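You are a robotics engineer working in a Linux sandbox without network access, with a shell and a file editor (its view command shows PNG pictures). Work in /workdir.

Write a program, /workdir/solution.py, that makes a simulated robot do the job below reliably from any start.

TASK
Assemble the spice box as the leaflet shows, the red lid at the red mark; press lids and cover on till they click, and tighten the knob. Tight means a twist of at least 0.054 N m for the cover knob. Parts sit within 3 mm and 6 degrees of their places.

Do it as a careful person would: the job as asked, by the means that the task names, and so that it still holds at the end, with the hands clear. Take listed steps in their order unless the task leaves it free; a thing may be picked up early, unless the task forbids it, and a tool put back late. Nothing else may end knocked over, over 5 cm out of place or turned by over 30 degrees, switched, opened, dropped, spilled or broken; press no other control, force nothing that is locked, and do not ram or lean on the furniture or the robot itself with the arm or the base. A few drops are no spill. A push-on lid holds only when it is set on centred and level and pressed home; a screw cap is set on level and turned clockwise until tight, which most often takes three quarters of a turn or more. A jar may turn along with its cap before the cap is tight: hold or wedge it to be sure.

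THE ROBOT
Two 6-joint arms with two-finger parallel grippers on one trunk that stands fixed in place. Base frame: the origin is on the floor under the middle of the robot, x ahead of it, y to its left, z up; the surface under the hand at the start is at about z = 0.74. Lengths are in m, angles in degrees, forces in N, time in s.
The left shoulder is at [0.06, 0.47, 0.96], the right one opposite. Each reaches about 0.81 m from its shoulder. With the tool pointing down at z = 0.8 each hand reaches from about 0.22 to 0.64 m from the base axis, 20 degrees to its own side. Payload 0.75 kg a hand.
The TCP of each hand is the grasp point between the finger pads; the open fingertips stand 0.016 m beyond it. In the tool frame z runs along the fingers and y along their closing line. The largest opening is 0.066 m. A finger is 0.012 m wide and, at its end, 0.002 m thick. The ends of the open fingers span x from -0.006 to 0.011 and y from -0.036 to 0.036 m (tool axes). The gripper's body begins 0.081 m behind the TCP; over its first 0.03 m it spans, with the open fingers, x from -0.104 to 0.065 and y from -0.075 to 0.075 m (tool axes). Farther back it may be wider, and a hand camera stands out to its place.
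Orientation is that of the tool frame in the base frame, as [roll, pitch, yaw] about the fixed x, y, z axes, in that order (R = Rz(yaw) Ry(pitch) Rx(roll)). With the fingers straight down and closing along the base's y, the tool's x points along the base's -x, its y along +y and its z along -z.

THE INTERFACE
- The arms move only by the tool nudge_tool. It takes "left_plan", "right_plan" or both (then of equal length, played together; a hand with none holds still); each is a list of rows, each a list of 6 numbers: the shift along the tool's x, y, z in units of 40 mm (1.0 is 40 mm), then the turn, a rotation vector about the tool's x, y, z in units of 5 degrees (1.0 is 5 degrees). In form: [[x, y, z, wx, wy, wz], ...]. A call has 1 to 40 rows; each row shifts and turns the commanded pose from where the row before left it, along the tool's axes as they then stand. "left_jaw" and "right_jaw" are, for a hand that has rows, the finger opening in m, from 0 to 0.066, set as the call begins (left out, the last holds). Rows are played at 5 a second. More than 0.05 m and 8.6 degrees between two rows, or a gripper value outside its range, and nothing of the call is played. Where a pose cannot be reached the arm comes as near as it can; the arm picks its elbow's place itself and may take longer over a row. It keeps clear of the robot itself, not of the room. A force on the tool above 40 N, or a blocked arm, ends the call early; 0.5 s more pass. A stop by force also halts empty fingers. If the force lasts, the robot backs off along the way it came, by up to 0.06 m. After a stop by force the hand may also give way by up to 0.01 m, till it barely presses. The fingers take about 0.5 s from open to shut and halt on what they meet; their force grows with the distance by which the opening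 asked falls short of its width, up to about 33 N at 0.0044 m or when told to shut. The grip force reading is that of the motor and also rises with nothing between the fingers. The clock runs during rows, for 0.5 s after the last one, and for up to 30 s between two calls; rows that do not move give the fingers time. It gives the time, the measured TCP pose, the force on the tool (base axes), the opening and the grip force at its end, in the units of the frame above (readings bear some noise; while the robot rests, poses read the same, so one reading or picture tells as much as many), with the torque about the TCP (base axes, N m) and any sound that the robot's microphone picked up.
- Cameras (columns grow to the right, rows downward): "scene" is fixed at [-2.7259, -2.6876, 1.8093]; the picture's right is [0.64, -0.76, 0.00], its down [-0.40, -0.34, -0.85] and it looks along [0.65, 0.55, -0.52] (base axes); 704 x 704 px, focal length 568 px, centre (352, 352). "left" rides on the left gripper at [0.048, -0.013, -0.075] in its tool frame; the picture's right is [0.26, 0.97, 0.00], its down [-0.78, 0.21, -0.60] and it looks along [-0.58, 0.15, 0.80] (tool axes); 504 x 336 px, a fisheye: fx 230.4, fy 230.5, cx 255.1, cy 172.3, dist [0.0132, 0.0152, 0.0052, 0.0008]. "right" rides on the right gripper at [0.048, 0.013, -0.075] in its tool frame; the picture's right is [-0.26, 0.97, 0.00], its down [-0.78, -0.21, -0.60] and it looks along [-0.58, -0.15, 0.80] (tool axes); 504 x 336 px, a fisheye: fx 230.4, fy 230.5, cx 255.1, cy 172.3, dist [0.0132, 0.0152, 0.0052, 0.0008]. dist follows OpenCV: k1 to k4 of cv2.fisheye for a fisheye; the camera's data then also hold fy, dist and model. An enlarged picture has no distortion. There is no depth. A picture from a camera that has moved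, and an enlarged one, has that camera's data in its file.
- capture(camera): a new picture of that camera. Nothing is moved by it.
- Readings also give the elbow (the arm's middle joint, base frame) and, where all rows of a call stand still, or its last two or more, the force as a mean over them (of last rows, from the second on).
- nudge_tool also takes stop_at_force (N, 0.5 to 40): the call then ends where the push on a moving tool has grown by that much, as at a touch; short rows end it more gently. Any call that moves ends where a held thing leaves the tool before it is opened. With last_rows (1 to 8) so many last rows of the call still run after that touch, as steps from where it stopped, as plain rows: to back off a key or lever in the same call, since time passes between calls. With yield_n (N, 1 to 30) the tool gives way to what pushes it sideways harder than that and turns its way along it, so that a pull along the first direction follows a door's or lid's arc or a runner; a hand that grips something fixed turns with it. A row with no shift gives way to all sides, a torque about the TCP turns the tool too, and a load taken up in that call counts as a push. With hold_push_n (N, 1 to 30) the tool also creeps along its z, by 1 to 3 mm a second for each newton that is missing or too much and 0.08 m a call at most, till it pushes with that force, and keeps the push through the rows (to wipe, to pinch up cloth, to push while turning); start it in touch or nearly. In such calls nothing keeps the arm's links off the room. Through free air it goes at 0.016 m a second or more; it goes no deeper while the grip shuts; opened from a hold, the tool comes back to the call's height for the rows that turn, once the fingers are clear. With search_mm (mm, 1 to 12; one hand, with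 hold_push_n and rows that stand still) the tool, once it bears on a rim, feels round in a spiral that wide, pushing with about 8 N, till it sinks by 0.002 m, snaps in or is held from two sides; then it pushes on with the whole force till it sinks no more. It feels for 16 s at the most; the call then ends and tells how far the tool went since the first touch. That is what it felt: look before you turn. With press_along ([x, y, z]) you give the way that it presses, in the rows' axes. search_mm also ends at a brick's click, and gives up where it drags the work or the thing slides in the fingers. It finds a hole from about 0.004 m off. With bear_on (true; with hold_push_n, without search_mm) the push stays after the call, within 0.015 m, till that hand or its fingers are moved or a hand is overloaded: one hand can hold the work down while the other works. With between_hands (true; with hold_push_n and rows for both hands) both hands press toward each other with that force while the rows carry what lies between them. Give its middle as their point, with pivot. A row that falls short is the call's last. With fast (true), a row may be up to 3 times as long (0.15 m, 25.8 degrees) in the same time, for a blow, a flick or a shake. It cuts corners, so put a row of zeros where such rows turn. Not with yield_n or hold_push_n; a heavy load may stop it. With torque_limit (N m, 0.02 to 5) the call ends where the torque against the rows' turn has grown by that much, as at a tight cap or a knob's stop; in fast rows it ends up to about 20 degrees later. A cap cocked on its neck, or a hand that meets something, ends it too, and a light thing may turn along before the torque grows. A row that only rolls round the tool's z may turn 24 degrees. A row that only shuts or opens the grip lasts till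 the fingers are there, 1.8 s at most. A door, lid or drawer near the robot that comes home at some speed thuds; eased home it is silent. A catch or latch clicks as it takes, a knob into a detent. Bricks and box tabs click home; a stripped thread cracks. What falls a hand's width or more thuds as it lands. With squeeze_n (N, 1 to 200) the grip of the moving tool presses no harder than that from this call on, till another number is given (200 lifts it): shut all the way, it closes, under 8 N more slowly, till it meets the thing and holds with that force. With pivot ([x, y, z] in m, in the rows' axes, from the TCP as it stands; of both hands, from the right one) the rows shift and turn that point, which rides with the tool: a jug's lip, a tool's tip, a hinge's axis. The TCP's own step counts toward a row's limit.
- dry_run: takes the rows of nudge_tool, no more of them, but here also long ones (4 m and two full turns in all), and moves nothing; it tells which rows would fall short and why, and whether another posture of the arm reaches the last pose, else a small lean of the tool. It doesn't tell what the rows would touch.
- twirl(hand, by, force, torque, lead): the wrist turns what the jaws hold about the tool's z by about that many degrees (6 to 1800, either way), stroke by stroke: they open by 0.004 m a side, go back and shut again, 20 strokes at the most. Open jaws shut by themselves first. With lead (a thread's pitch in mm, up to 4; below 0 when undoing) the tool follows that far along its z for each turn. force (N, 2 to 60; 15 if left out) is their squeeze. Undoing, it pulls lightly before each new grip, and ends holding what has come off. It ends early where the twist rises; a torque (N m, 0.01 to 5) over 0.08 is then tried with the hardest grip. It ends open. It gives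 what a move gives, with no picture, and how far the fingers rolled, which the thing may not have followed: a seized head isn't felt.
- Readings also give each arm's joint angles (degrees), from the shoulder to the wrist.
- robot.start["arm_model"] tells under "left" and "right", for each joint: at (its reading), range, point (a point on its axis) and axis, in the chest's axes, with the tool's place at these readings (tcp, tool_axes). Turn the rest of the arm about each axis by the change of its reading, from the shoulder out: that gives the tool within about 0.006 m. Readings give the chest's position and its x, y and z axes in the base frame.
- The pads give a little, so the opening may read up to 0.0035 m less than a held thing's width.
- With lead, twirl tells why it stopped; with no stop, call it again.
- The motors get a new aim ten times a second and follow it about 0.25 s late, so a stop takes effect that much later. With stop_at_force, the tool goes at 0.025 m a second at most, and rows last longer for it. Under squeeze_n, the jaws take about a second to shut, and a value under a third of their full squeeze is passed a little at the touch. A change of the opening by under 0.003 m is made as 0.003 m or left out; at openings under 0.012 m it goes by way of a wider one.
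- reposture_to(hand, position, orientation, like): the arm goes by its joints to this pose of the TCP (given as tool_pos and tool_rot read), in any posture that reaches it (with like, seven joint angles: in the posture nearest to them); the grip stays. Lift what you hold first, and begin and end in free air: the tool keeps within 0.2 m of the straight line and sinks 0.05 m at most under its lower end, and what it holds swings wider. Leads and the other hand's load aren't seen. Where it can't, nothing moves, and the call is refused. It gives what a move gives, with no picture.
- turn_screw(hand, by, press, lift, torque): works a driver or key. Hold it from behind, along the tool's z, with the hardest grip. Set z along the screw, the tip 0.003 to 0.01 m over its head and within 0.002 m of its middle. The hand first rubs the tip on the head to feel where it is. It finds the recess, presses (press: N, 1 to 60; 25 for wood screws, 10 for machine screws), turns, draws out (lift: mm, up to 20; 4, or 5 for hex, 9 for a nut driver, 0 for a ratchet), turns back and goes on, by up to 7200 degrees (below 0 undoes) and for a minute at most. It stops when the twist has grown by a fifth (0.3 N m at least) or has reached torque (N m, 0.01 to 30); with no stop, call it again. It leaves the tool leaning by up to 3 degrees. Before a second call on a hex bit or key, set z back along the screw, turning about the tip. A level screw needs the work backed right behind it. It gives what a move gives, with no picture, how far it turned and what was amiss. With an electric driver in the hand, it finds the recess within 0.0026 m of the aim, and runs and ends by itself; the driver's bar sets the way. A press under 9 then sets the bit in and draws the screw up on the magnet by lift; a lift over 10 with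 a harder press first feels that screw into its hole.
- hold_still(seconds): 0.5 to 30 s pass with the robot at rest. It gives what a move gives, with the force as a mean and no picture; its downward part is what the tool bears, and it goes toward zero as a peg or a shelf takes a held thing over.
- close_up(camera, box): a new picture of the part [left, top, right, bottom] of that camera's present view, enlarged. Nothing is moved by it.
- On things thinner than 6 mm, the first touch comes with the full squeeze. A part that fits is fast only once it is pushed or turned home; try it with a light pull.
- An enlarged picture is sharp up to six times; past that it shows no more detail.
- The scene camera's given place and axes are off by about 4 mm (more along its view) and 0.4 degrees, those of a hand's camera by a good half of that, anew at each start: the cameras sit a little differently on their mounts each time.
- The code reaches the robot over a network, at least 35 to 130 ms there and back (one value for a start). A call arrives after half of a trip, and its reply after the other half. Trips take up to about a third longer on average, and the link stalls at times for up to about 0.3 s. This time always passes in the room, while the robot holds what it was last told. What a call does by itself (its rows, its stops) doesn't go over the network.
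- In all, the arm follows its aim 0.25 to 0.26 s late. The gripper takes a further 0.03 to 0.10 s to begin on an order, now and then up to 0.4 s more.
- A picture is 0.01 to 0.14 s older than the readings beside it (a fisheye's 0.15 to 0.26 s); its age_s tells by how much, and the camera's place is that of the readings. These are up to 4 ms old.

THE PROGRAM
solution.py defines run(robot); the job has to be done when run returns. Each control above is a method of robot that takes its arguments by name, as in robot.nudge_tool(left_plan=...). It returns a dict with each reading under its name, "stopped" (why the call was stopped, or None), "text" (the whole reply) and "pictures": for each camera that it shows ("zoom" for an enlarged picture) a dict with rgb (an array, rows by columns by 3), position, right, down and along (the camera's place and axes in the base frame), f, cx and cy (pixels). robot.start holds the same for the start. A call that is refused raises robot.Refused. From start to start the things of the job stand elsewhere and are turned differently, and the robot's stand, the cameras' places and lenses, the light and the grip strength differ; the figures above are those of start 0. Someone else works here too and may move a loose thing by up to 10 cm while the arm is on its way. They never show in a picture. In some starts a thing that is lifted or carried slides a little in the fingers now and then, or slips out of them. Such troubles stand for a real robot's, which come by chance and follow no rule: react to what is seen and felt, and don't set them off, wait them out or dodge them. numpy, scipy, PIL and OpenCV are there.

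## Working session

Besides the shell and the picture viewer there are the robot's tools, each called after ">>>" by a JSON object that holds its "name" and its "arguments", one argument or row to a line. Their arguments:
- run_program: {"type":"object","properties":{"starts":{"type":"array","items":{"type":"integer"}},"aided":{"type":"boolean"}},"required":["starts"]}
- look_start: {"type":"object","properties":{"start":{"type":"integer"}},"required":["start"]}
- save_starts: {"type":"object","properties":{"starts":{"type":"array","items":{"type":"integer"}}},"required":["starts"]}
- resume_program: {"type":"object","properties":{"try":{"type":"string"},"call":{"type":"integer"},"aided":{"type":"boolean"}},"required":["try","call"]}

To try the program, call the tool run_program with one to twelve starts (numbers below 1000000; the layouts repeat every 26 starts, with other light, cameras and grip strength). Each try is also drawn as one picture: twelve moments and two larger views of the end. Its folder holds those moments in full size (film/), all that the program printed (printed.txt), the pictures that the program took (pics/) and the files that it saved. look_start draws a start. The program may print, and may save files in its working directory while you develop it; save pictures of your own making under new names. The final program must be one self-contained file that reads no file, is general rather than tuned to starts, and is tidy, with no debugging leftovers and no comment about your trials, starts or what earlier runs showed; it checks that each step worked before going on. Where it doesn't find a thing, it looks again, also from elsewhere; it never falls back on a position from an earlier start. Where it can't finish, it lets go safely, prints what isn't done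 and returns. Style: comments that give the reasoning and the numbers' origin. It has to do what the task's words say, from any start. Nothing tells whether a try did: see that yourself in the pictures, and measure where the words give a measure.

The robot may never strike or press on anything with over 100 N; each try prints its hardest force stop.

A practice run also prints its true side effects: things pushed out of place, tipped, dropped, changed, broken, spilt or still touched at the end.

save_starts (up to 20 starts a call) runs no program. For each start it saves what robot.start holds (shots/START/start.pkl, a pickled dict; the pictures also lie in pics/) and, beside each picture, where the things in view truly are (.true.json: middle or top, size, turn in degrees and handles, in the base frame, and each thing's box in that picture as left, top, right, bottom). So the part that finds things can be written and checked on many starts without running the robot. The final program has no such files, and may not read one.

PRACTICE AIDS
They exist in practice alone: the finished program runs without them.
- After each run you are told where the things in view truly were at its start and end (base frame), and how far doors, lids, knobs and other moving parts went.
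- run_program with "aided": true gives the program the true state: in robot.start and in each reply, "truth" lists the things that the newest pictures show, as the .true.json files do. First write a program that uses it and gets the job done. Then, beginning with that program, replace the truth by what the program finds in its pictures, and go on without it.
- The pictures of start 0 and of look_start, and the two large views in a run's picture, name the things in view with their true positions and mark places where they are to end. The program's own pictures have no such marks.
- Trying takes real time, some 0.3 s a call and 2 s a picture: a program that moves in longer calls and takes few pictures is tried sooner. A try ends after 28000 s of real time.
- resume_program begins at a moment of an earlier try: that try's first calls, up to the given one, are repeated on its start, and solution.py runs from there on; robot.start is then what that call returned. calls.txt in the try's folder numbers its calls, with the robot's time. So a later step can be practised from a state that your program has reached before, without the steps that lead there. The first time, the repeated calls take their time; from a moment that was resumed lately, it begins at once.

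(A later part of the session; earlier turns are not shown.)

```bash
cd /workdir && ls && wc -l src/*.py && cat src/p1.py
```

```text
E.pkl
arm0.py
arm1.py
ba.py
base1.py
cases.pkl
clean.py
det0.py
dv.py
e.py
e_cups.py
ed.py
exp1.py
geo.pkl
geo2.pkl
kin.py
lib1.py
logw.py
mk.sh
mod1.py
mont.py
o.py
o.sh
ov.py
pics
runs
shots
solution.py
src
start0
t1.py
t10.py
t11.py
t12.py
t13.py
t14.py
t15.py
t16.py
t17.py
t18.py
t19.py
t2.py
t20.py
t21.py
t22.py
t23.py
t24.py
t25.py
t26.py
t27.py
t28.py
t3.py
t4.py
t5.py
t6.py
t7.py
t8.py
t9.py
tomo.py
v
vis0.py
   73 src/dev.py
  451 src/p1.py
  279 src/p2.py
  511 src/p3.py
 1314 total
"""Assemble the spice box: seven cups, seven lids, the cover and its knob.

Every part is a solid of revolution. It is found by its round edges in a hand camera's
picture and then measured by fitting its outline to an enlarged picture. The arms are
soft and their readings are some degrees off, so each arm is first calibrated on the tin,
and a part is only let down once one picture shows both it and its seat in line.

Lengths are in m (in mm inside mm(...)), angles in degrees unless they come from a joint vector.
"""
import copy
from collections import namedtuple

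import cv2
import numpy as np
from numpy.linalg import norm
from scipy.ndimage import gaussian_filter1d, maximum_filter, shift as shifted
from scipy.optimize import least_squares
from scipy.spatial import Delaunay
from scipy.spatial.transform import Rotation

UP, ZERO, EYE = np.array([0., 0., 1.]), np.zeros(3), np.eye(3)
DOWN = np.diag([-1., 1., -1.])            # the tool with its fingers straight down
TABLE = 0.74                              # height of the table top, as given
AREA = np.array([[0.18, -0.50], [0.80, 0.52]])   # x, y corners of what the arms can work on


class Trouble(Exception):
    """A step did not work out; the text says what was seen or felt."""


def mm(*values):
    return np.array(values, float) / 1000


def unit(v):
    return v / (norm(v, axis=-1, keepdims=True) + 1e-12)


def turned(v):
    """Rotation matrices of rotation vectors."""
    v = np.array(v, float)
    return Rotation.from_rotvec(v.reshape(-1, 3)).as_matrix().reshape(v.shape + (3,))


def turn_of(R):
    """Rotation vectors of rotation matrices."""
    return Rotation.from_matrix(R).as_rotvec()


def yawed(degrees):
    return turned(np.multiply.outer(np.radians(degrees), UP))


def bearing(v):
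    return np.degrees(np.arctan2(v[1], v[0]))


def swing(a, b):
    """The shortest rotation from direction a to direction b."""
    n = np.cross(a, b)
    return turned(unit(n) * np.arctan2(norm(n), a @ b))


def apart(a, b):
    """Distance in plan."""
    return norm(a[..., :2] - b[..., :2], axis=-1)


def circle(radius, z, n=24):
    a = np.arange(n) * 2 * np.pi / n
    return np.c_[radius * np.cos(a), radius * np.sin(a), np.full(n, z)]


# ------------------------------------------------------------------ the parts

class Kind:
    """A sort of part. Its sizes were measured in enlarged pictures from several sides.

    profiles: (radius, height) outlines about the axis, from the foot up
    rings:    (radius, height) of the edges that show best from afar
    blocks:   (radius, top) cylinders that a hand has to keep clear of
    grip:     height of the fingertips over the foot; width: of the part between them
    opening, release: finger openings to take it and to let go between its neighbours
    """

    def __init__(self, name, profiles, rings, blocks, grip, width, opening, release):
        self.name, self.profiles, self.rings, self.blocks = name, profiles, rings, blocks
        self.grip, self.width, self.opening, self.release = mm(grip, width, opening, release)
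        self.radius, self.height = blocks.max(0)


CUP = Kind('cup', [mm((0, 0), (22.8, 0), (24.3, 1.5), (24.3, 44.2), (23.5, 45), (22.3, 45), (22.3, 4), (0, 4))],
           mm((23.3, 45)), mm((24.3, 45)), 33, 48.6, 66, 55)
LID = Kind('lid', [mm((0, 0), (19.3, 0), (21.3, 2), (21.3, 6), (25, 6), (25, 8), (24, 9), (7.5, 9), (7.5, 20.5),
                      (6, 22), (0, 22))],
           mm((24.7, 7)), mm((25, 9), (7.5, 22)), 13, 15, 30, 30)
# Of the clear cover only the boss with its stud and the band round the foot show edges.
COVER = Kind('cover', [mm((13.2, 52.3), (13.2, 63.7), (12.15, 64.8), (2.9, 64.8), (2.9, 74), (2, 75), (0, 75)),
                       mm((105.6, 0), (105.6, 10.5))],
             mm((13, 64), (105.6, 1), (105.6, 10)), mm((105.6, 52), (13.2, 75)), 55, 26.4, 50, 45)
KNOB = Kind('knob', [mm((0, 0), (9, 0), (9, 12), (15, 15), (15, 24), (13, 26), (0, 26))],
            mm((15, 21)), mm((15, 26)), 15, 30, 50, 45)
TIN = Kind('tin', [mm((0, 0), (101.5, 0), (105.5, 10), (105.5, 20.8), (101.8, 21.8), (101.8, 32), (99.6, 32),
                      (99.6, 3), (0, 3))],
           mm((100.7, 32)), mm((105.5, 21), (101.8, 32)), 0, 0, 0, 0)
SEAT_RING = mm((27.6, 3), (27.6, 14.5), (26.6, 15), (25.1, 13), (25.1, 3))
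# In the tin's frame x points at the red mark: the centre seat, then the six outer ones anticlockwise.
SEATS = np.vstack([ZERO, circle(0.064, 0, 6)])
# The leaflet's order of the lids, and the seat that it shows for each.
LID_SEATS = {'white': 5, 'black': 4, 'green': 3, 'orange': 0, 'blue': 6, 'yellow': 2, 'red': 1}
# Colours as (rgb + 20) / (the table's rgb + 20), which takes out brightness and colour cast.
COLOURS = {'red': (1.16, .46, .51), 'yellow': (1.32, 1.20, .45), 'green': (.43, .94, .66), 'black': (.40, .44, .55),
           'blue': (.42, .70, 1.49), 'orange': (1.37, .87, .50), 'white': (1.35, 1.47, 1.76)}


class Part:
    """A part with its foot's centre at X and its axes R; the tin also carries what was put in it."""

    def __init__(self, kind, X, R=EYE, colour=None):
        self.kind, self.X, self.R, self.colour, self.score = kind, X, R, colour, 0.
        self.solids = [(profile, ZERO) for profile in kind.profiles]
        self.contents = []
        if kind is TIN:
            self.solids += [(SEAT_RING, seat) for seat in SEATS]

    def at(self, X, R=None):
        other = copy.copy(self)
        other.X, other.R = X, self.R if R is None else R
        return other

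    def point(self, local):
        return self.X + local @ self.R.T

    def take_in(self, kind, place):
        self.solids = self.solids + [(profile, place) for profile in kind.profiles]
        self.contents = self.contents + [(kind, place)]

    def blocks(self):
        """Rows of x, y, top, radius."""
        return np.array([[*self.point(place + top * UP), radius]
                         for kind, place in [(self.kind, ZERO)] + self.contents for radius, top in kind.blocks])


# ------------------------------------------------------------------ the hand's shape (tool frame)

# One finger from its inner face outward, measured in the other hand's pictures.
FINGER = mm((-1.4, 0, 16.4), (8.2, 0, 16.4), (-1.4, 2.5, 16.4), (8.2, 2.5, 16.4), (-5, 8, 5), (11, 8, 5),
            (-23, 4, -45), (-23, 22, -45), (33, 4, -42), (33, 25, -42), (35, 4, -58), (35, 27, -58),
            (-28, 4, -72), (-28, 30, -72), (24, 4, -72), (24, 30, -72))
TIP_EDGES = mm(((10.6, 7.9, 5), (8.2, 2.4, 16.5)), ((8.2, 0, 16.5), (-1.4, 0, 16.3)), ((-1.4, 0, 16.3), (-11, 2.7, -10)))
PAD = mm(3.4, 0, 11.5)                    # the spot of the pads that is laid on a part's axis
# Opposite corners of the gripper's body and of the two cameras that stand out from it.
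HAND_BOXES = mm(((-35, -75, -150), (35, 75, -81)), ((-104, -30, -125), (-20, 30, -81)),
                ((40, -24, -90), (55, 24, -70)), ((50, -24, -92), (65, 24, -81)))
# The robot keeps its hands off its own stand: dry runs refuse them below z = 0.825 short of x = 0.19.
STAND = np.array([0.19 - 100, 0, 0.825, 100])


def finger_points(width):
    """Points all over each of the two fingers."""
    i, j = np.triu_indices(len(FINGER), 1)
    share = np.linspace(0, 1, 6)[:, None, None]
    P = (FINGER[i] * share + FINGER[j] * (1 - share)).reshape(-1, 3) + [0, width / 2, 0]
    return P * [1, -1, 1], P


def hand_points(width):
    boxes = [np.stack(np.meshgrid(*np.linspace(low, high, 5).T), -1).reshape(-1, 3) for low, high in HAND_BOXES]
    P = np.vstack([*finger_points(width), *boxes])
    return P[np.unique(np.round(P / 0.004), axis=0, return_index=True)[1]]


# ------------------------------------------------------------------ pictures

class View:
    """A picture with its camera's axes R and place t."""

    def __init__(self, picture):
        self.picture, self.rgb, self.f = picture, picture['rgb'], picture['f']
        self.R = Rotation.from_matrix(np.array([picture[k] for k in ('right', 'down', 'along')]).T).as_matrix()
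        self.t = np.array(picture['position'], float)
        # The square root evens out the grain between dark and bright places.
        self.even = cv2.GaussianBlur(np.sqrt(self.rgb.astype(np.float32) + 6) * 16, (0, 0), 0.7)
        self.size = np.array(self.rgb.shape[1::-1])
        self.mask = np.ones(self.rgb.shape[:2], bool)

    def pixel(self, P):
        pic, X = self.picture, (P - self.t) @ self.R
        if 'dist' in pic:
            r = np.hypot(X[..., 0], X[..., 1]) + 1e-12
            angle = np.arctan2(r, X[..., 2])
            scale = angle * np.polyval([*pic['dist'][::-1], 1], angle * angle) / r
        else:
            scale = 1 / np.maximum(X[..., 2], 1e-4)
        return X[..., :2] * scale[..., None] * [self.f, pic.get('fy', self.f)] + [pic['cx'] - .5, pic['cy'] - .5]

    def sees(self, uv, margin=2):
        i = np.round(uv).astype(int)
        inside = np.clip(i, margin, self.size - 1 - margin)
        return (i == inside).all(-1) & self.mask[inside[..., 1], inside[..., 0]]

    def sample(self, uv, image):
        return cv2.remap(image, uv.astype(np.float32), None, cv2.INTER_LINEAR, borderMode=cv2.BORDER_REPLICATE)

    def colour(self, P):
        """Median colour at those of the points that are in sight."""
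        uv = self.pixel(P)
        uv = uv[self.sees(uv)]
        return np.median(self.sample(uv[None], self.rgb)[0], 0) if len(uv) else np.full(3, np.nan)

    def across(self, P, T):
        """Pixels of edge points P with tangents T, the edges' directions and their normals in the picture."""
        uv = self.pixel(P)
        along = unit(self.pixel(P + 1e-4 * T) - uv)
        return uv, along, along[:, ::-1] * [-1, 1]

    def slope(self, P, normal):
        """Pixels along the normals for each metre that the points shift."""
        return np.stack([((self.pixel(P + 1e-5 * e) - self.pixel(P)) * normal).sum(1) / 1e-5 for e in EYE], 1)

    def mask_fingers(self, p, R, width):
        """Blank out the dark pixels where the fingers of a tool at p, R have to be."""
        def disc(radius):
            return cv2.getStructuringElement(cv2.MORPH_ELLIPSE, (2 * int(radius) + 1,) * 2)
        hull = np.zeros(self.mask.shape, np.uint8)
        for P in finger_points(width):
            P = p + P @ R.T
            uv = self.pixel(P[(P - self.t) @ self.R[:, 2] > 0.008])
            cv2.fillConvexPoly(hull, cv2.convexHull(np.round(uv).astype(np.int32)), 1)
        hull = cv2.dilate(hull, disc(1 + self.f * 0.002 / 0.09))      # 2 mm to spare at the tips' distance
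        smooth = cv2.GaussianBlur(self.rgb, (0, 0), 1)
        dark = (smooth.max(-1) < 85) & (np.ptp(smooth, axis=-1) < 25) & (hull > 0)
        self.mask = cv2.dilate(cv2.morphologyEx(dark.astype(np.uint8), cv2.MORPH_CLOSE, disc(3)), disc(3)) == 0
        if 'dist' in self.picture:                                    # the fisheye's corners are blank
            v, u = np.indices(self.mask.shape)
            self.mask &= np.hypot(u - self.picture['cx'], v - self.picture['cy']) < 1.08 * self.f


class Plan:
    """A wide picture laid flat on the table, where level circles are circles again."""

    HALF = 360                            # cells from the spot under the camera to the border

    def __init__(self, view):
        self.view, self.height = view, view.t[2] - TABLE
        self.cell = self.height / 220     # about one pixel, straight below the camera
        steps = np.arange(-self.HALF, self.HALF + 1) * self.cell
        self.grid = view.t + np.stack(np.meshgrid(steps, steps, -self.height, indexing='ij'), -1)[:, :, 0]
        uv = view.pixel(self.grid)
        self.valid = np.float32(view.sees(uv) & (apart(self.grid, view.t) < steps[-1]))
        self.inside = ((self.grid[..., :2] > AREA[0]) & (self.grid[..., :2] < AREA[1])).all(-1)
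        # Edge directions as complex numbers of twice their angle, so that light-to-dark and
        # dark-to-light count alike; all edges well above the grain (4 levels) weigh the same.
        def direction(image):
            return ((cv2.Sobel(image, -1, 0, 1) / 8 + 1j * cv2.Sobel(image, -1, 1, 0) / 8) ** 2).mean(-1)
        power = np.float32(abs(direction(view.even)))
        flat = direction(cv2.GaussianBlur(view.sample(uv, view.even), (0, 0), 0.7))
        self.edges = flat / (abs(flat) + 1e-6) * view.sample(uv, power / (power + 4 ** 2)) * self.valid

    def ring(self, radius, z):
        """For each cell, how much of a level circle at height z above it is there as an edge (0 to 1)."""
        grow = self.height / (self.height - z)
        cells = radius * grow / self.cell
        steps = np.arange(-int(cells + 4), int(cells + 4) + 1)
        offset = steps[:, None] + 1j * steps
        band = np.exp(-0.5 * ((abs(offset) - cells) / 0.9) ** 2)
        band /= band.sum()
        kernel = band * (offset / (abs(offset) + 1e-9)) ** 2

        def correlate(image, weights):
            return cv2.filter2D(np.float32(image), -1, np.float32(weights), borderType=cv2.BORDER_CONSTANT)
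        score = correlate(self.edges.real, kernel.real) + correlate(self.edges.imag, kernel.imag)
        score /= np.maximum(correlate(self.valid, band), 0.75)        # a quarter may be out of sight
        back = np.array([[grow, 0, self.HALF * (1 - grow)], [0, grow, self.HALF * (1 - grow)]])
        return cv2.warpAffine(score, back, score.shape, flags=cv2.INTER_LINEAR | cv2.WARP_INVERSE_MAP)

    def peaks(self, score, least):
        """Cells of the best places, best first; beyond 50 degrees from the vertical they are not trusted."""
        best = (score == maximum_filter(score, int(0.04 / self.cell))) & (score > least) & self.inside
        best &= apart(self.grid, self.view.t) < 1.2 * self.height
        return sorted(zip(*np.nonzero(best)), key=lambda cell: -score[cell])

    def places(self, kind, least):
        score = np.mean([self.ring(*ring) for ring in kind.rings], 0)
        return [self.grid[cell] for cell in self.peaks(score, least)]

    def tin(self):
        """The likeliest place and turn (but for sixths) of seven seats, empty or not, inside the tin's rim."""
        slack = int(0.006 / self.cell) | 1          # for the distortion by a camera that is some degrees off
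        seat = np.max([self.ring(*ring) for ring in mm((26.5, 15), (23.3, 49), (24.7, 50))], 0)
        seat, rim = maximum_filter(seat, slack), maximum_filter(self.ring(*TIN.rings[0]), slack)
        turns = np.arange(0, 60, 5)
        scores = np.array([3 * rim + sum(shifted(seat, -offset[:2] / self.cell, order=0) for offset in SEATS @ R.T)
                           for R in yawed(turns)]) / 10
        return [Part(TIN, self.grid[cell], yawed(turns[scores[(slice(None), *cell)].argmax()]))
                for cell in self.peaks(scores.max(0), 0.2)[:2]]

    def table_colour(self):
        near = self.inside & (self.valid > 0) & (apart(self.grid, AREA.mean(0)) < 0.35)
        return self.view.colour(self.grid[::8, ::8][near[::8, ::8]])


# ------------------------------------------------------------------ fitting outlines

def outline(profile, eye, step):
    """Points and tangents on a solid's circles and on the two sides of its upright walls as seen from eye."""
    P, T = [], []
    for k, (radius, z) in enumerate(profile):
        if radius > 0:
            points = circle(radius, z, max(12, int(2 * np.pi * radius / step))) @ yawed(2. * k)
            P.append(points)
            T.append(unit(np.cross(UP, points)))
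    for (radius, low), (upper, high) in zip(profile[:-1], profile[1:]):
        if abs(radius - upper) < 3e-4 and high - low > 0.004 and norm(eye[:2]) > 1.05 * radius:
            n = max(2, int((high - low) / step))
            heights = low + (np.arange(n) + 0.5) / n * (high - low)
            for side in (-1, 1):
                angle = bearing(eye) + side * np.degrees(np.arccos(radius / norm(eye[:2])))
                P.append(yawed(angle)[:, 0] * radius + np.outer(heights, UP))
                T.append(np.tile(UP, (n, 1)))
    return np.vstack(P), np.vstack(T)


def hidden(P, eye, profile):
    """Which points the solid hides from the eye: their sight lines cut one of its discs or cones."""
    D = unit(eye - P)
    P = P + 0.0004 * D                    # so that no point is hidden by the face that it lies on
    a0, b0, c0 = (D[:, :2] ** 2).sum(1), (P * D)[:, :2].sum(1), (P[:, :2] ** 2).sum(1)
    result = c0 - np.minimum(b0, 0) ** 2 / (a0 + 1e-12) < profile[:, 0].max() ** 2
    a0, b0, c0, z, dz, far = (v[result] for v in (a0, b0, c0, P[:, 2], D[:, 2], norm(eye - P, axis=1)))
    cut = np.zeros(len(z), bool)
    for (r1, z1), (r2, z2) in zip(profile[:-1], profile[1:]):
        if z1 == z2:
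            t = (z1 - z) / (dz + 1e-12)
            rr = a0 * t * t + 2 * b0 * t + c0
            cut |= (t > 0) & (t < far) & ((rr - r1 * r1) * (rr - r2 * r2) < 0)
        else:
            k = (r2 - r1) / (z2 - z1)
            e, f = r1 + k * (z - z1), k * dz
            a, b = a0 - f * f + 1e-12, b0 - e * f
            disc = b * b - a * (c0 - e * e)
            for side in (-1, 1):
                t = (side * np.sqrt(np.maximum(disc, 0)) - b) / a
                cut |= (disc > 1e-8) & (t > 0) & (t < far) & ((z + t * dz - z1) * (z + t * dz - z2) < 0)
    result[result] = cut
    return result


def visible_edges(view, part, others):
    """Edge points of the part, five pixels apart, that nothing known hides."""
    eye = (view.t - part.X) @ part.R
    P, T = [], []
    for profile, place in part.solids:
        points, tangents = outline(profile, eye - place, 5 * norm(eye - place) / view.f)
        P.append(part.point(points + place))
        T.append(tangents @ part.R.T)
    P, T = np.vstack(P), np.vstack(T)
    keep = view.sees(view.pixel(P))
    for body in (part, *others):
        for profile, place in body.solids:
            keep[keep] = ~hidden((P[keep] - body.X) @ body.R - place, (view.t - body.X) @ body.R - place, profile)
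    return P[keep], T[keep]


def edge_profiles(view, uv, along, normal, reach):
    """Offsets (half pixels) along the normals, and for each point how clearly an edge lies at each."""
    offsets = np.arange(-int(2 * reach) - 2, int(2 * reach) + 3) * 0.5
    spots = uv[:, None] + offsets[:, None] * normal[:, None]
    values = np.mean([view.sample(spots + k * along[:, None], view.even) for k in (-1.5, 0, 1.5)], 0)
    contrast = np.sqrt(((values[:, 2:] - values[:, :-2]) ** 2).mean(-1))
    left, mid, right = contrast[:, :-2], contrast[:, 1:-1], contrast[:, 2:]
    i, j = np.nonzero((mid > left) & (mid >= right) & view.sees(spots[:, 2:-2], 0))
    left, mid, right = left[i, j], mid[i, j], right[i, j]
    vertex = 0.5 * (left - right) / (left - 2 * mid + right - 1e-9)
    weight = mid ** 2 / (mid ** 2 + 3 ** 2)                           # the grain is about 3 levels
    edges = np.zeros_like(contrast)
    np.add.at(edges, (i, j + 1), weight * (1 - abs(vertex)))
    np.add.at(edges, (i, j + 1 + np.sign(vertex).astype(int)), weight * abs(vertex))
    return offsets[1:-1], edges


def best_step(J, offsets, edges, mean, prior, blur, starts):
    """The step of the pose that lays most points on edges, sought from several starts while the edges sharpen.

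    J: pixels per step; mean, prior: what is believed of the step beforehand.
    Also returns the share of the points that then lie on an edge.
    """
    worth = min(1., 150 / len(J))         # neighbouring points tell the same, so count 150 at most
    firm, rows = np.linalg.inv(prior), np.arange(len(J))
    draws = np.random.default_rng(0).standard_normal((starts - 1, 6))
    x = np.vstack([np.zeros(6), mean + draws @ np.linalg.cholesky(prior).T])

    def lookup(table):
        u = np.clip((x @ J.T - offsets[0]) * 2, 0, len(offsets) - 1.001)
        i = u.astype(int)
        return table[rows, i] * (1 - u + i) + table[rows, i + 1] * (u - i)
    while True:
        near, moment = (gaussian_filter1d(a, 2 * blur, axis=1, mode='constant') * 2 * blur * np.sqrt(2 * np.pi)
                        for a in (edges, edges * offsets))
        clutter = 0.15 + 0.5 * near.mean(1, keepdims=True)
        trust, target = near / (near + clutter) * worth / blur ** 2, moment / (near + 1e-6)
        for _ in range(5):
            w = lookup(trust)
            H = np.einsum('kn,ni,nj->kij', w, J, J, optimize=True) + firm
            pull = (w * (lookup(target) - x @ J.T)) @ J + (mean - x) @ firm
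            x = x + 1.5 * np.linalg.solve(H, pull[..., None])[..., 0]
        merit = worth * lookup(np.log1p(near / clutter)).sum(1) - 0.5 * ((x - mean) @ firm * (x - mean)).sum(1)
        x = x[np.argsort(-merit)[:max(4, len(x) // 2)]]
        if blur <= 0.7:
            return x[0], lookup(np.minimum(near, 1))[0].mean()
        blur = max(0.7, blur / 1.6)


def fit(view, part, shift, lean, others=(), axes=EYE, starts=24):
    """The part moved onto its edges in the picture, with the share of its outline found as its score.

    shift (mm) and lean (degrees) say how far off it may be, along and about the given axes.
    """
    frame = np.kron(np.eye(2), axes)
    spread = np.r_[np.broadcast_to(shift, 3) / 1000, np.radians(np.broadcast_to(lean, 3))]
    prior = frame @ np.diag(spread ** 2) @ frame.T
    pivot = 0.8 * part.kind.height * UP   # about where the best edges and the grip are
    found = part.at(part.X)
    for stage in range(3):
        P, T = visible_edges(view, found, others)
        if len(P) < 20:
            found.score = 0.
            break
        uv, along, normal = view.across(P, T)
        centre, J = found.point(pivot), view.slope(P, normal)
        J = np.c_[J, np.cross(P - centre, J)]
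        mean = np.r_[part.point(pivot) - centre, turn_of(part.R @ found.R.T)]
        pixels = np.sqrt((J @ prior * J).sum(1).mean())
        reach, blur, tries = ((min(70, 4 + 3 * pixels), max(1.2, pixels / 3), starts), (8, 1.5, 1), (8, 0.7, 1))[stage]
        step, found.score = best_step(J, *edge_profiles(view, uv, along, normal, reach), mean, prior, blur, tries)
        found.R = turned(step[3:]) @ found.R
        found.X = centre + step[:3] - found.R @ pivot
    return found


def measure(view, part, shift, lean, others=(), axes=EYE):
    """As fit; the cover's boss goes first, as its long band is easily drawn to other edges."""
    if part.kind is not COVER:
        return fit(view, part, shift, lean, others, axes)
    boss = part.at(part.X)
    boss.solids = part.solids[:1]
    boss = fit(view, boss, shift, lean, others, axes)
    part = fit(view, part.at(boss.X, boss.R), np.minimum(shift, 0.4), lean, others, axes)
    part.score = (part.score + boss.score) / 2
    return part
```

```bash
cd /workdir && cat src/p2.py
```

```text
def camera_shift(view, p, R, width):
    """How far the camera sits from its given place (tool axes), from the edges of the fingertips.

    Also returns the share of those edges that was found.
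    """
    share = np.linspace(0.12, 0.88, 14)[:, None]
    P = np.vstack([a + share * (b - a) for a, b in TIP_EDGES]) + [0, width / 2, 0]
    T = np.repeat(unit(TIP_EDGES[:, 1] - TIP_EDGES[:, 0]), len(share), 0)
    P, T = np.vstack([P * [1, -1, 1], P]), np.vstack([T * [-1, 1, -1], T]) @ R.T     # normals point off the finger
    shift, zoom = ZERO, view.f / 230
    for reach in (18, 8, 3, 2):           # in pixels of the wide picture
        at = p + (P - shift) @ R.T
        uv, _, normal = view.across(at, T)
        offsets = np.arange(-reach * zoom, reach * zoom, 0.25)
        light = view.sample(uv[:, None] + offsets[:, None] * normal[:, None], view.even).mean(-1) ** 2 / 256
        rise = light[:, 6:] - light[:, :-6]
        relative = rise / (light[:, :-6] + 25)            # favours edges that begin on the black finger
        miss = offsets[3:-3][(relative if reach > 3 else rise).argmax(1)]
        good = (relative.max(1) > 0.15) & view.sees(uv)
        J, weight = -view.slope(at, normal) @ R, good
        for scale in (8, 4, 2, 1, 0.5, 0.5):              # the given place is good to about 3 mm
            step = np.linalg.solve(J.T * weight @ J + EYE / 0.003 ** 2, J.T * weight @ miss - shift / 0.003 ** 2)
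            weight = good / (1 + ((J @ step - miss) / scale / zoom) ** 2) ** 2
        shift = shift + step
    return shift, np.mean(good & (abs(J @ step - miss) < 0.7 * zoom))


# ------------------------------------------------------------------ an arm

JOINTS = [0, 1, 3, 4, 5, 6]               # the third entry of the readings is no joint
# From moving the joints to and fro: friction leaves each short of its aim by PLAY, the arm's weight
# bends it by DROOP for each metre of level lever, and it gives way with STIFFNESS (N m / rad).
PLAY = np.radians([0.27, 0.68, 0.38, 0.15, 0.24, 0.25])
DROOP = np.radians([0, 2.25, 1.3, 0, 1.5, 0])
STIFFNESS = np.array([200., 350., 350., 60., 100., 60.])


class Arm:
    """Steers an arm by the joint angles that its rows stand for, so as to allow for droop and friction.

    q are the joints as read and aim as commanded; p and R is the tool's true pose as far as known.
    """

    def __init__(self, robot, name):
        self.robot, self.name = robot, name
        model, chest = robot.start['arm_model'][name], np.array(robot.start['chest position'])
        self.q0, self.limits = np.radians(model['at'])[JOINTS], np.radians(model['range'])[JOINTS]
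        self.pivots, self.axes = np.array(model['point'])[JOINTS] + chest, unit(np.array(model['axis'])[JOINTS])
        self.p0, self.R0 = np.array(model['tcp']) + chest, Rotation.from_matrix(np.array(model['tool_axes']).T).as_matrix()
        self.shoulder = self.pivots[1]
        # The tool is turned from its reading as by a fixed error in each joint, and shifted by a fixed offset.
        self.errors, self.offset = np.zeros(6), ZERO
        self.read(robot.start)
        self.settle()
        self.wide = View(robot.start['pictures'][name])
        self.wide.R, self.wide.t = self.R.T @ self.wide.R, self.R.T @ (self.wide.t - self.p)   # kept in the tool frame
        self.camera_t, self.camera_score = self.wide.t, 0.
        self.held = None                  # the part in the fingers, in the tool frame
        self.way = np.ones(6)             # the side on which each joint's play lies after approach()
        self.trim = np.zeros(6)           # the bias of slow approaches; fast moves run on and would spoil it

    def chain(self, q):
        """Tool pose as it would be read and its Jacobian, for one or many joint vectors."""
        R, t, axes, pivots = np.broadcast_to(EYE, q.shape[:-1] + (3, 3)), ZERO, [], []
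        turns = turned(self.axes * (q - self.q0)[..., None])
        for i in range(6):
            axes.append(R @ self.axes[i])
            pivots.append(R @ self.pivots[i] + t)
            R = R @ turns[..., i, :, :]
            t = pivots[i] - R @ self.pivots[i]
        p, axes = R @ self.p0 + t, np.stack(axes, -1)
        return p, R @ self.R0, np.concatenate([np.cross(axes, p[..., None] - np.stack(pivots, -1), axis=-2), axes], -2)

    def pose(self, q):
        """The same for the true pose."""
        p, R, J = self.chain(q)
        return p + self.offset, turned(J[..., 3:, :] @ self.errors) @ R, J

    def solve(self, p, R, q, pose=None):
        """Joints for one or many poses by Newton steps from q, and whether they get there."""
        for _ in range(25):
            now_p, now_R, J = (pose or self.pose)(q)
            miss = np.concatenate([p - now_p, turn_of(R @ now_R.swapaxes(-1, -2))], -1)
            there = abs(miss).max(-1) < 2e-5
            if there.all():
                break
            Jt = J.swapaxes(-1, -2)
            step = np.linalg.solve(Jt @ J + 1e-6 * np.eye(6), Jt @ miss[..., None])[..., 0]
            q = q + step / np.maximum(1, abs(step).max(-1, keepdims=True) / 0.3)
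        return q, there & ((q > self.limits[:, 0]) & (q < self.limits[:, 1])).all(-1)

    def joints(self, p, R, q=None):
        q, there = self.solve(p, R, self.q if q is None else q)
        if not there:
            raise Trouble(f'the {self.name} arm cannot reach {p.round(3)}')
        return q

    def strain(self, p, R):
        """For many poses: 0 if easily reached, 2 with the elbow 31 degrees from straight, infinite beyond.

        Nearer to straight the arm stops short, and a wrist bent by under 20 degrees swings about.
        """
        q = np.tile(np.radians([0, 20, 80, 0, 80, 0.]), (len(p), 1))
        q[:, 0] = -np.radians(bearing((p - self.shoulder).T))
        q, there = self.solve(p, R, q)
        _, _, elbow, roll, bend, _ = np.degrees(q).T
        easy = there & (elbow > 31) & (elbow < 160) & (bend > 20) & (abs(roll) < 75)
        return np.where(easy, np.maximum(0, (48 - elbow) / 12) ** 2, np.inf)

    def facing(self, X, tilt, turn=0.):
        """Tool axes with the fingers tilted from straight down, away from the shoulder and then turned."""
        lean = turned(np.multiply.outer(np.radians(tilt), [0, -1, 0]))
        return yawed(bearing(X - self.shoulder) + turn) @ lean @ DOWN

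    def read(self, reply):
        p = np.array(reply[self.name + '_tool_pos'])
        R = Rotation.from_euler('xyz', reply[self.name + '_tool_rot'], degrees=True).as_matrix()
        # The pose is given more finely than the joint angles, so these are worked out from it.
        self.q = self.solve(p, R, np.radians(reply[self.name + '_joint angles'])[JOINTS], self.chain)[0]
        self.width = reply[self.name + '_gripper_width']

    @property
    def p(self):
        return self.pose(self.q)[0]

    @property
    def R(self):
        return self.pose(self.q)[1]

    def load(self):
        """The held part in the base frame."""
        return self.held.at(self.p + self.R @ self.held.X, self.R @ self.held.R)

    def droop(self, q):
        return DROOP * self.chain(q)[2][2]

    def settle(self):
        """After a stop the robot aims at where it is; bias is what droop and play leave unexplained."""
        self.aim, self.bias = self.q + self.droop(self.q), np.zeros(6)

    def send(self, aims, jaw=None, may_stop=False, **options):
        """Play one row for each joint vector. Returns the reply; an early end is trouble unless may_stop."""
        p, R, _ = self.chain(np.array([self.aim, *aims]))
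        shifts = np.einsum('nji,nj->ni', R[:-1], np.diff(p, axis=0)) / 0.04
        turns = np.degrees(turn_of(R[:-1].swapaxes(1, 2) @ R[1:])) / 5
        options[self.name + '_plan'] = np.c_[shifts, turns].tolist()
        if jaw is not None:
            options[self.name + '_jaw'] = float(jaw)
        try:
            reply = self.robot.nudge_tool(**options)
        except self.robot.Refused as refusal:
            raise Trouble(f'a move was refused: {refusal}') from None
        self.aim = aims[-1]
        self.read(reply)
        if reply['stopped'] or 'out of reach' in reply['text']:
            self.settle()
            if self.held and 'left the tool' in reply['text']:
                name, self.held = self.held.kind.name, None
                raise Trouble(f'the {name} left the fingers')
            if not may_stop:
                raise Trouble(f"the {self.name} arm was stopped: {reply['stopped'] or 'out of reach'}")
        return reply

    def follow(self, path, jaw=None):
        """Lead each joint by its play in the direction that it runs, and learn the bias from where it ends."""
        lead = np.clip(self.aim - self.q - self.droop(self.q) - self.bias, -PLAY, PLAY)
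        last, reversal, running, aims = self.q, self.q, np.zeros(6), []
        for q in path:
            side = np.sign(q - last) * (abs(q - last) > np.radians(0.03))
            reversal = np.where(side * running < 0, last, reversal)
            running, lead, last = np.where(side, side, running), np.where(side, side * PLAY, lead), np.where(side, q, last)
            aims.append(last + self.droop(q) + self.bias + lead)
        self.send(aims + aims[-1:], jaw)
        lag = self.aim - self.q - self.droop(self.q)
        moved = (self.q - reversal) * running > np.radians(0.1)
        self.bias = np.clip(np.where(moved, lag - lead, self.bias), lag - PLAY, lag + PLAY)

    def route(self, start, end, n):
        """n poses up to the end, on an arc round the shoulder: that stays in reach and keeps a load upright."""
        def polar(p, R):
            angle = bearing(p - self.shoulder)
            return angle, (p - self.shoulder) @ yawed(angle), yawed(-angle) @ R
        (a0, p0, R0), (a1, p1, R1) = polar(*start), polar(*end)
        for share in np.arange(1, n + 1) / n:
            around = yawed(a0 + share * (a1 - a0))
            yield self.shoulder + around @ (p0 + share * (p1 - p0)), around @ R0 @ turned(share * turn_of(R0.T @ R1))

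    def move(self, *poses, step=0.025, jaw=None):
        """Go through the poses, by at most step and 5 degrees a row."""
        path, start = [self.q], (self.p, self.R)
        for end in poses:
            n = np.ceil(max(1, norm(end[0] - start[0]) / step, np.degrees(norm(turn_of(start[1].T @ end[1]))) / 5))
            for p, R in self.route(start, end, int(n)):
                path.append(self.joints(p, R, path[-1]))
            start = end
        for i in range(1, len(path), 39):
            self.follow(path[i:i + 39], jaw)

    def travel(self, p, R, height, jaw=None):
        """Up, across with the TCP at that height or more, and down."""
        self.move((self.p + max(0, height - self.p[2]) * UP, self.R), (p + max(0, height - p[2]) * UP, R), (p, R), jaw=jaw)

    def approach(self, p, R, gain):
        """Come down the last 16 mm in one sweep, every joint running from a known side of its play.

        This ends within about 1 mm, where small corrections would stick. gain: how much of the miss is learnt.
        """
        path = [self.joints(p + rise * UP, R) for rise in (0.016, 0.012, 0.008, 0.004, 0)]
        self.way = np.where(path[-1] < path[0], -1., 1.)
        self.way[[0, 3, 5]] = 1           # these hardly move on the way down, so they get a run of their own
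        aims = np.array([q + self.droop(q) + self.trim + self.way * PLAY for q in path])
        aims -= np.outer([1, 2 / 3, 1 / 3, 0, 0], self.way * np.radians([0.3, 0, 0.2, 0.2, 0, 0.2]))
        back = aims[0] - self.way * (2 * PLAY + np.radians(0.1))
        self.send([*self.line(back, 0.02), back, *aims, aims[-1]])
        self.bias = self.trim = self.trim + gain * (path[-1] - self.q)

    def line(self, aim, step):
        n = int(norm(self.chain(aim)[0] - self.chain(self.aim)[0]) / step) + 1
        return list(np.linspace(self.aim, aim, n + 1)[1:])

    def sink(self, p, R, push=0., step=0.003, may_stop=False):
        """Go on down after approach(), with the joints wound up for a push (N) straight down at the end."""
        q = self.joints(p, R)
        aim = q + self.droop(q) + self.trim + self.way * PLAY - push * self.chain(q)[2][2] / STIFFNESS
        return self.send(self.line(aim, step) + [aim] * (3 if push else 1), may_stop=may_stop)

    def roll(self, degrees, step, **options):
        """Turn the last joint alone; positive is clockwise seen from above."""
        aim = self.aim + np.radians([0, 0, 0, 0, 0, degrees])
        return self.send(list(np.linspace(self.aim, aim, int(abs(degrees) / step) + 2)[1:]), **options)

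    def set_jaw(self, width):
        self.send([self.aim] * 4, width)

    def park(self):
        """Wait in front of the shoulder, out of the other arm's way."""
        p = self.shoulder + [0.3, 0, 0]
        if norm(self.p - p) > 0.03:
            self.travel(p, self.facing(p, 0), TABLE + 0.17)

    def mounted(self, view):
        """Give a view its camera's true pose at the joints that it was taken with."""
        p, R, _ = self.pose(view.q)
        view.R, view.t = R @ self.wide.R, p + R @ self.camera_t
        return view

    def look(self, X=None, radius=0.):
        """A wide picture, or one enlarged round X."""
        if X is None:
            view = View(self.robot.capture(camera=self.name)['pictures'][self.name])
        else:
            X = (X - self.p) @ self.R + self.wide.t - self.camera_t
            half = int(np.clip(self.wide.f * np.arctan(radius / norm(X - self.wide.t)), 42, 150))
            u, v = np.clip(self.wide.pixel(X), half, self.wide.size - half).astype(int).tolist()
            reply = self.robot.close_up(camera=self.name, box=[u - half, v - half, u + half, v + half])
            view = View(reply['pictures']['zoom'])
        view.q = self.q
        self.mounted(view).mask_fingers(self.p, self.R, self.width)
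        return view

    def check_camera(self):
        """Find where the camera really sits on the hand; the best of several tries is kept."""
        view = self.look(self.p - 0.005 * self.R[:, 2], 0.036)
        view.mask[:] = True
        view.t = self.p + self.R @ self.wide.t
        shift, score = camera_shift(view, self.p, self.R, self.width)
        if score > self.camera_score:
            self.camera_t, self.camera_score = self.wide.t + shift, score

    def face(self, X, tilt, turn, distance=0.28):
        """Bring the camera that far from X, with X 18 degrees off the fingers' line, where they hide least."""
        R = self.facing(X, tilt, turn)
        p = X - R @ (self.camera_t + distance * np.array([-0.31, 0, 0.95]))
        # If that is out of reach, take the nearest place on the line from the shoulder that is not.
        shifts = np.array(sorted(np.arange(-0.3, 0.2, 0.02), key=abs))
        places = p + np.outer(shifts, unit((X - self.shoulder) * [1, 1, 0]))
        strain = self.strain(places, np.broadcast_to(R, (len(places), 3, 3)))
        self.travel(places[np.argmax(strain < 0.2)], R, TABLE + 0.15)
```

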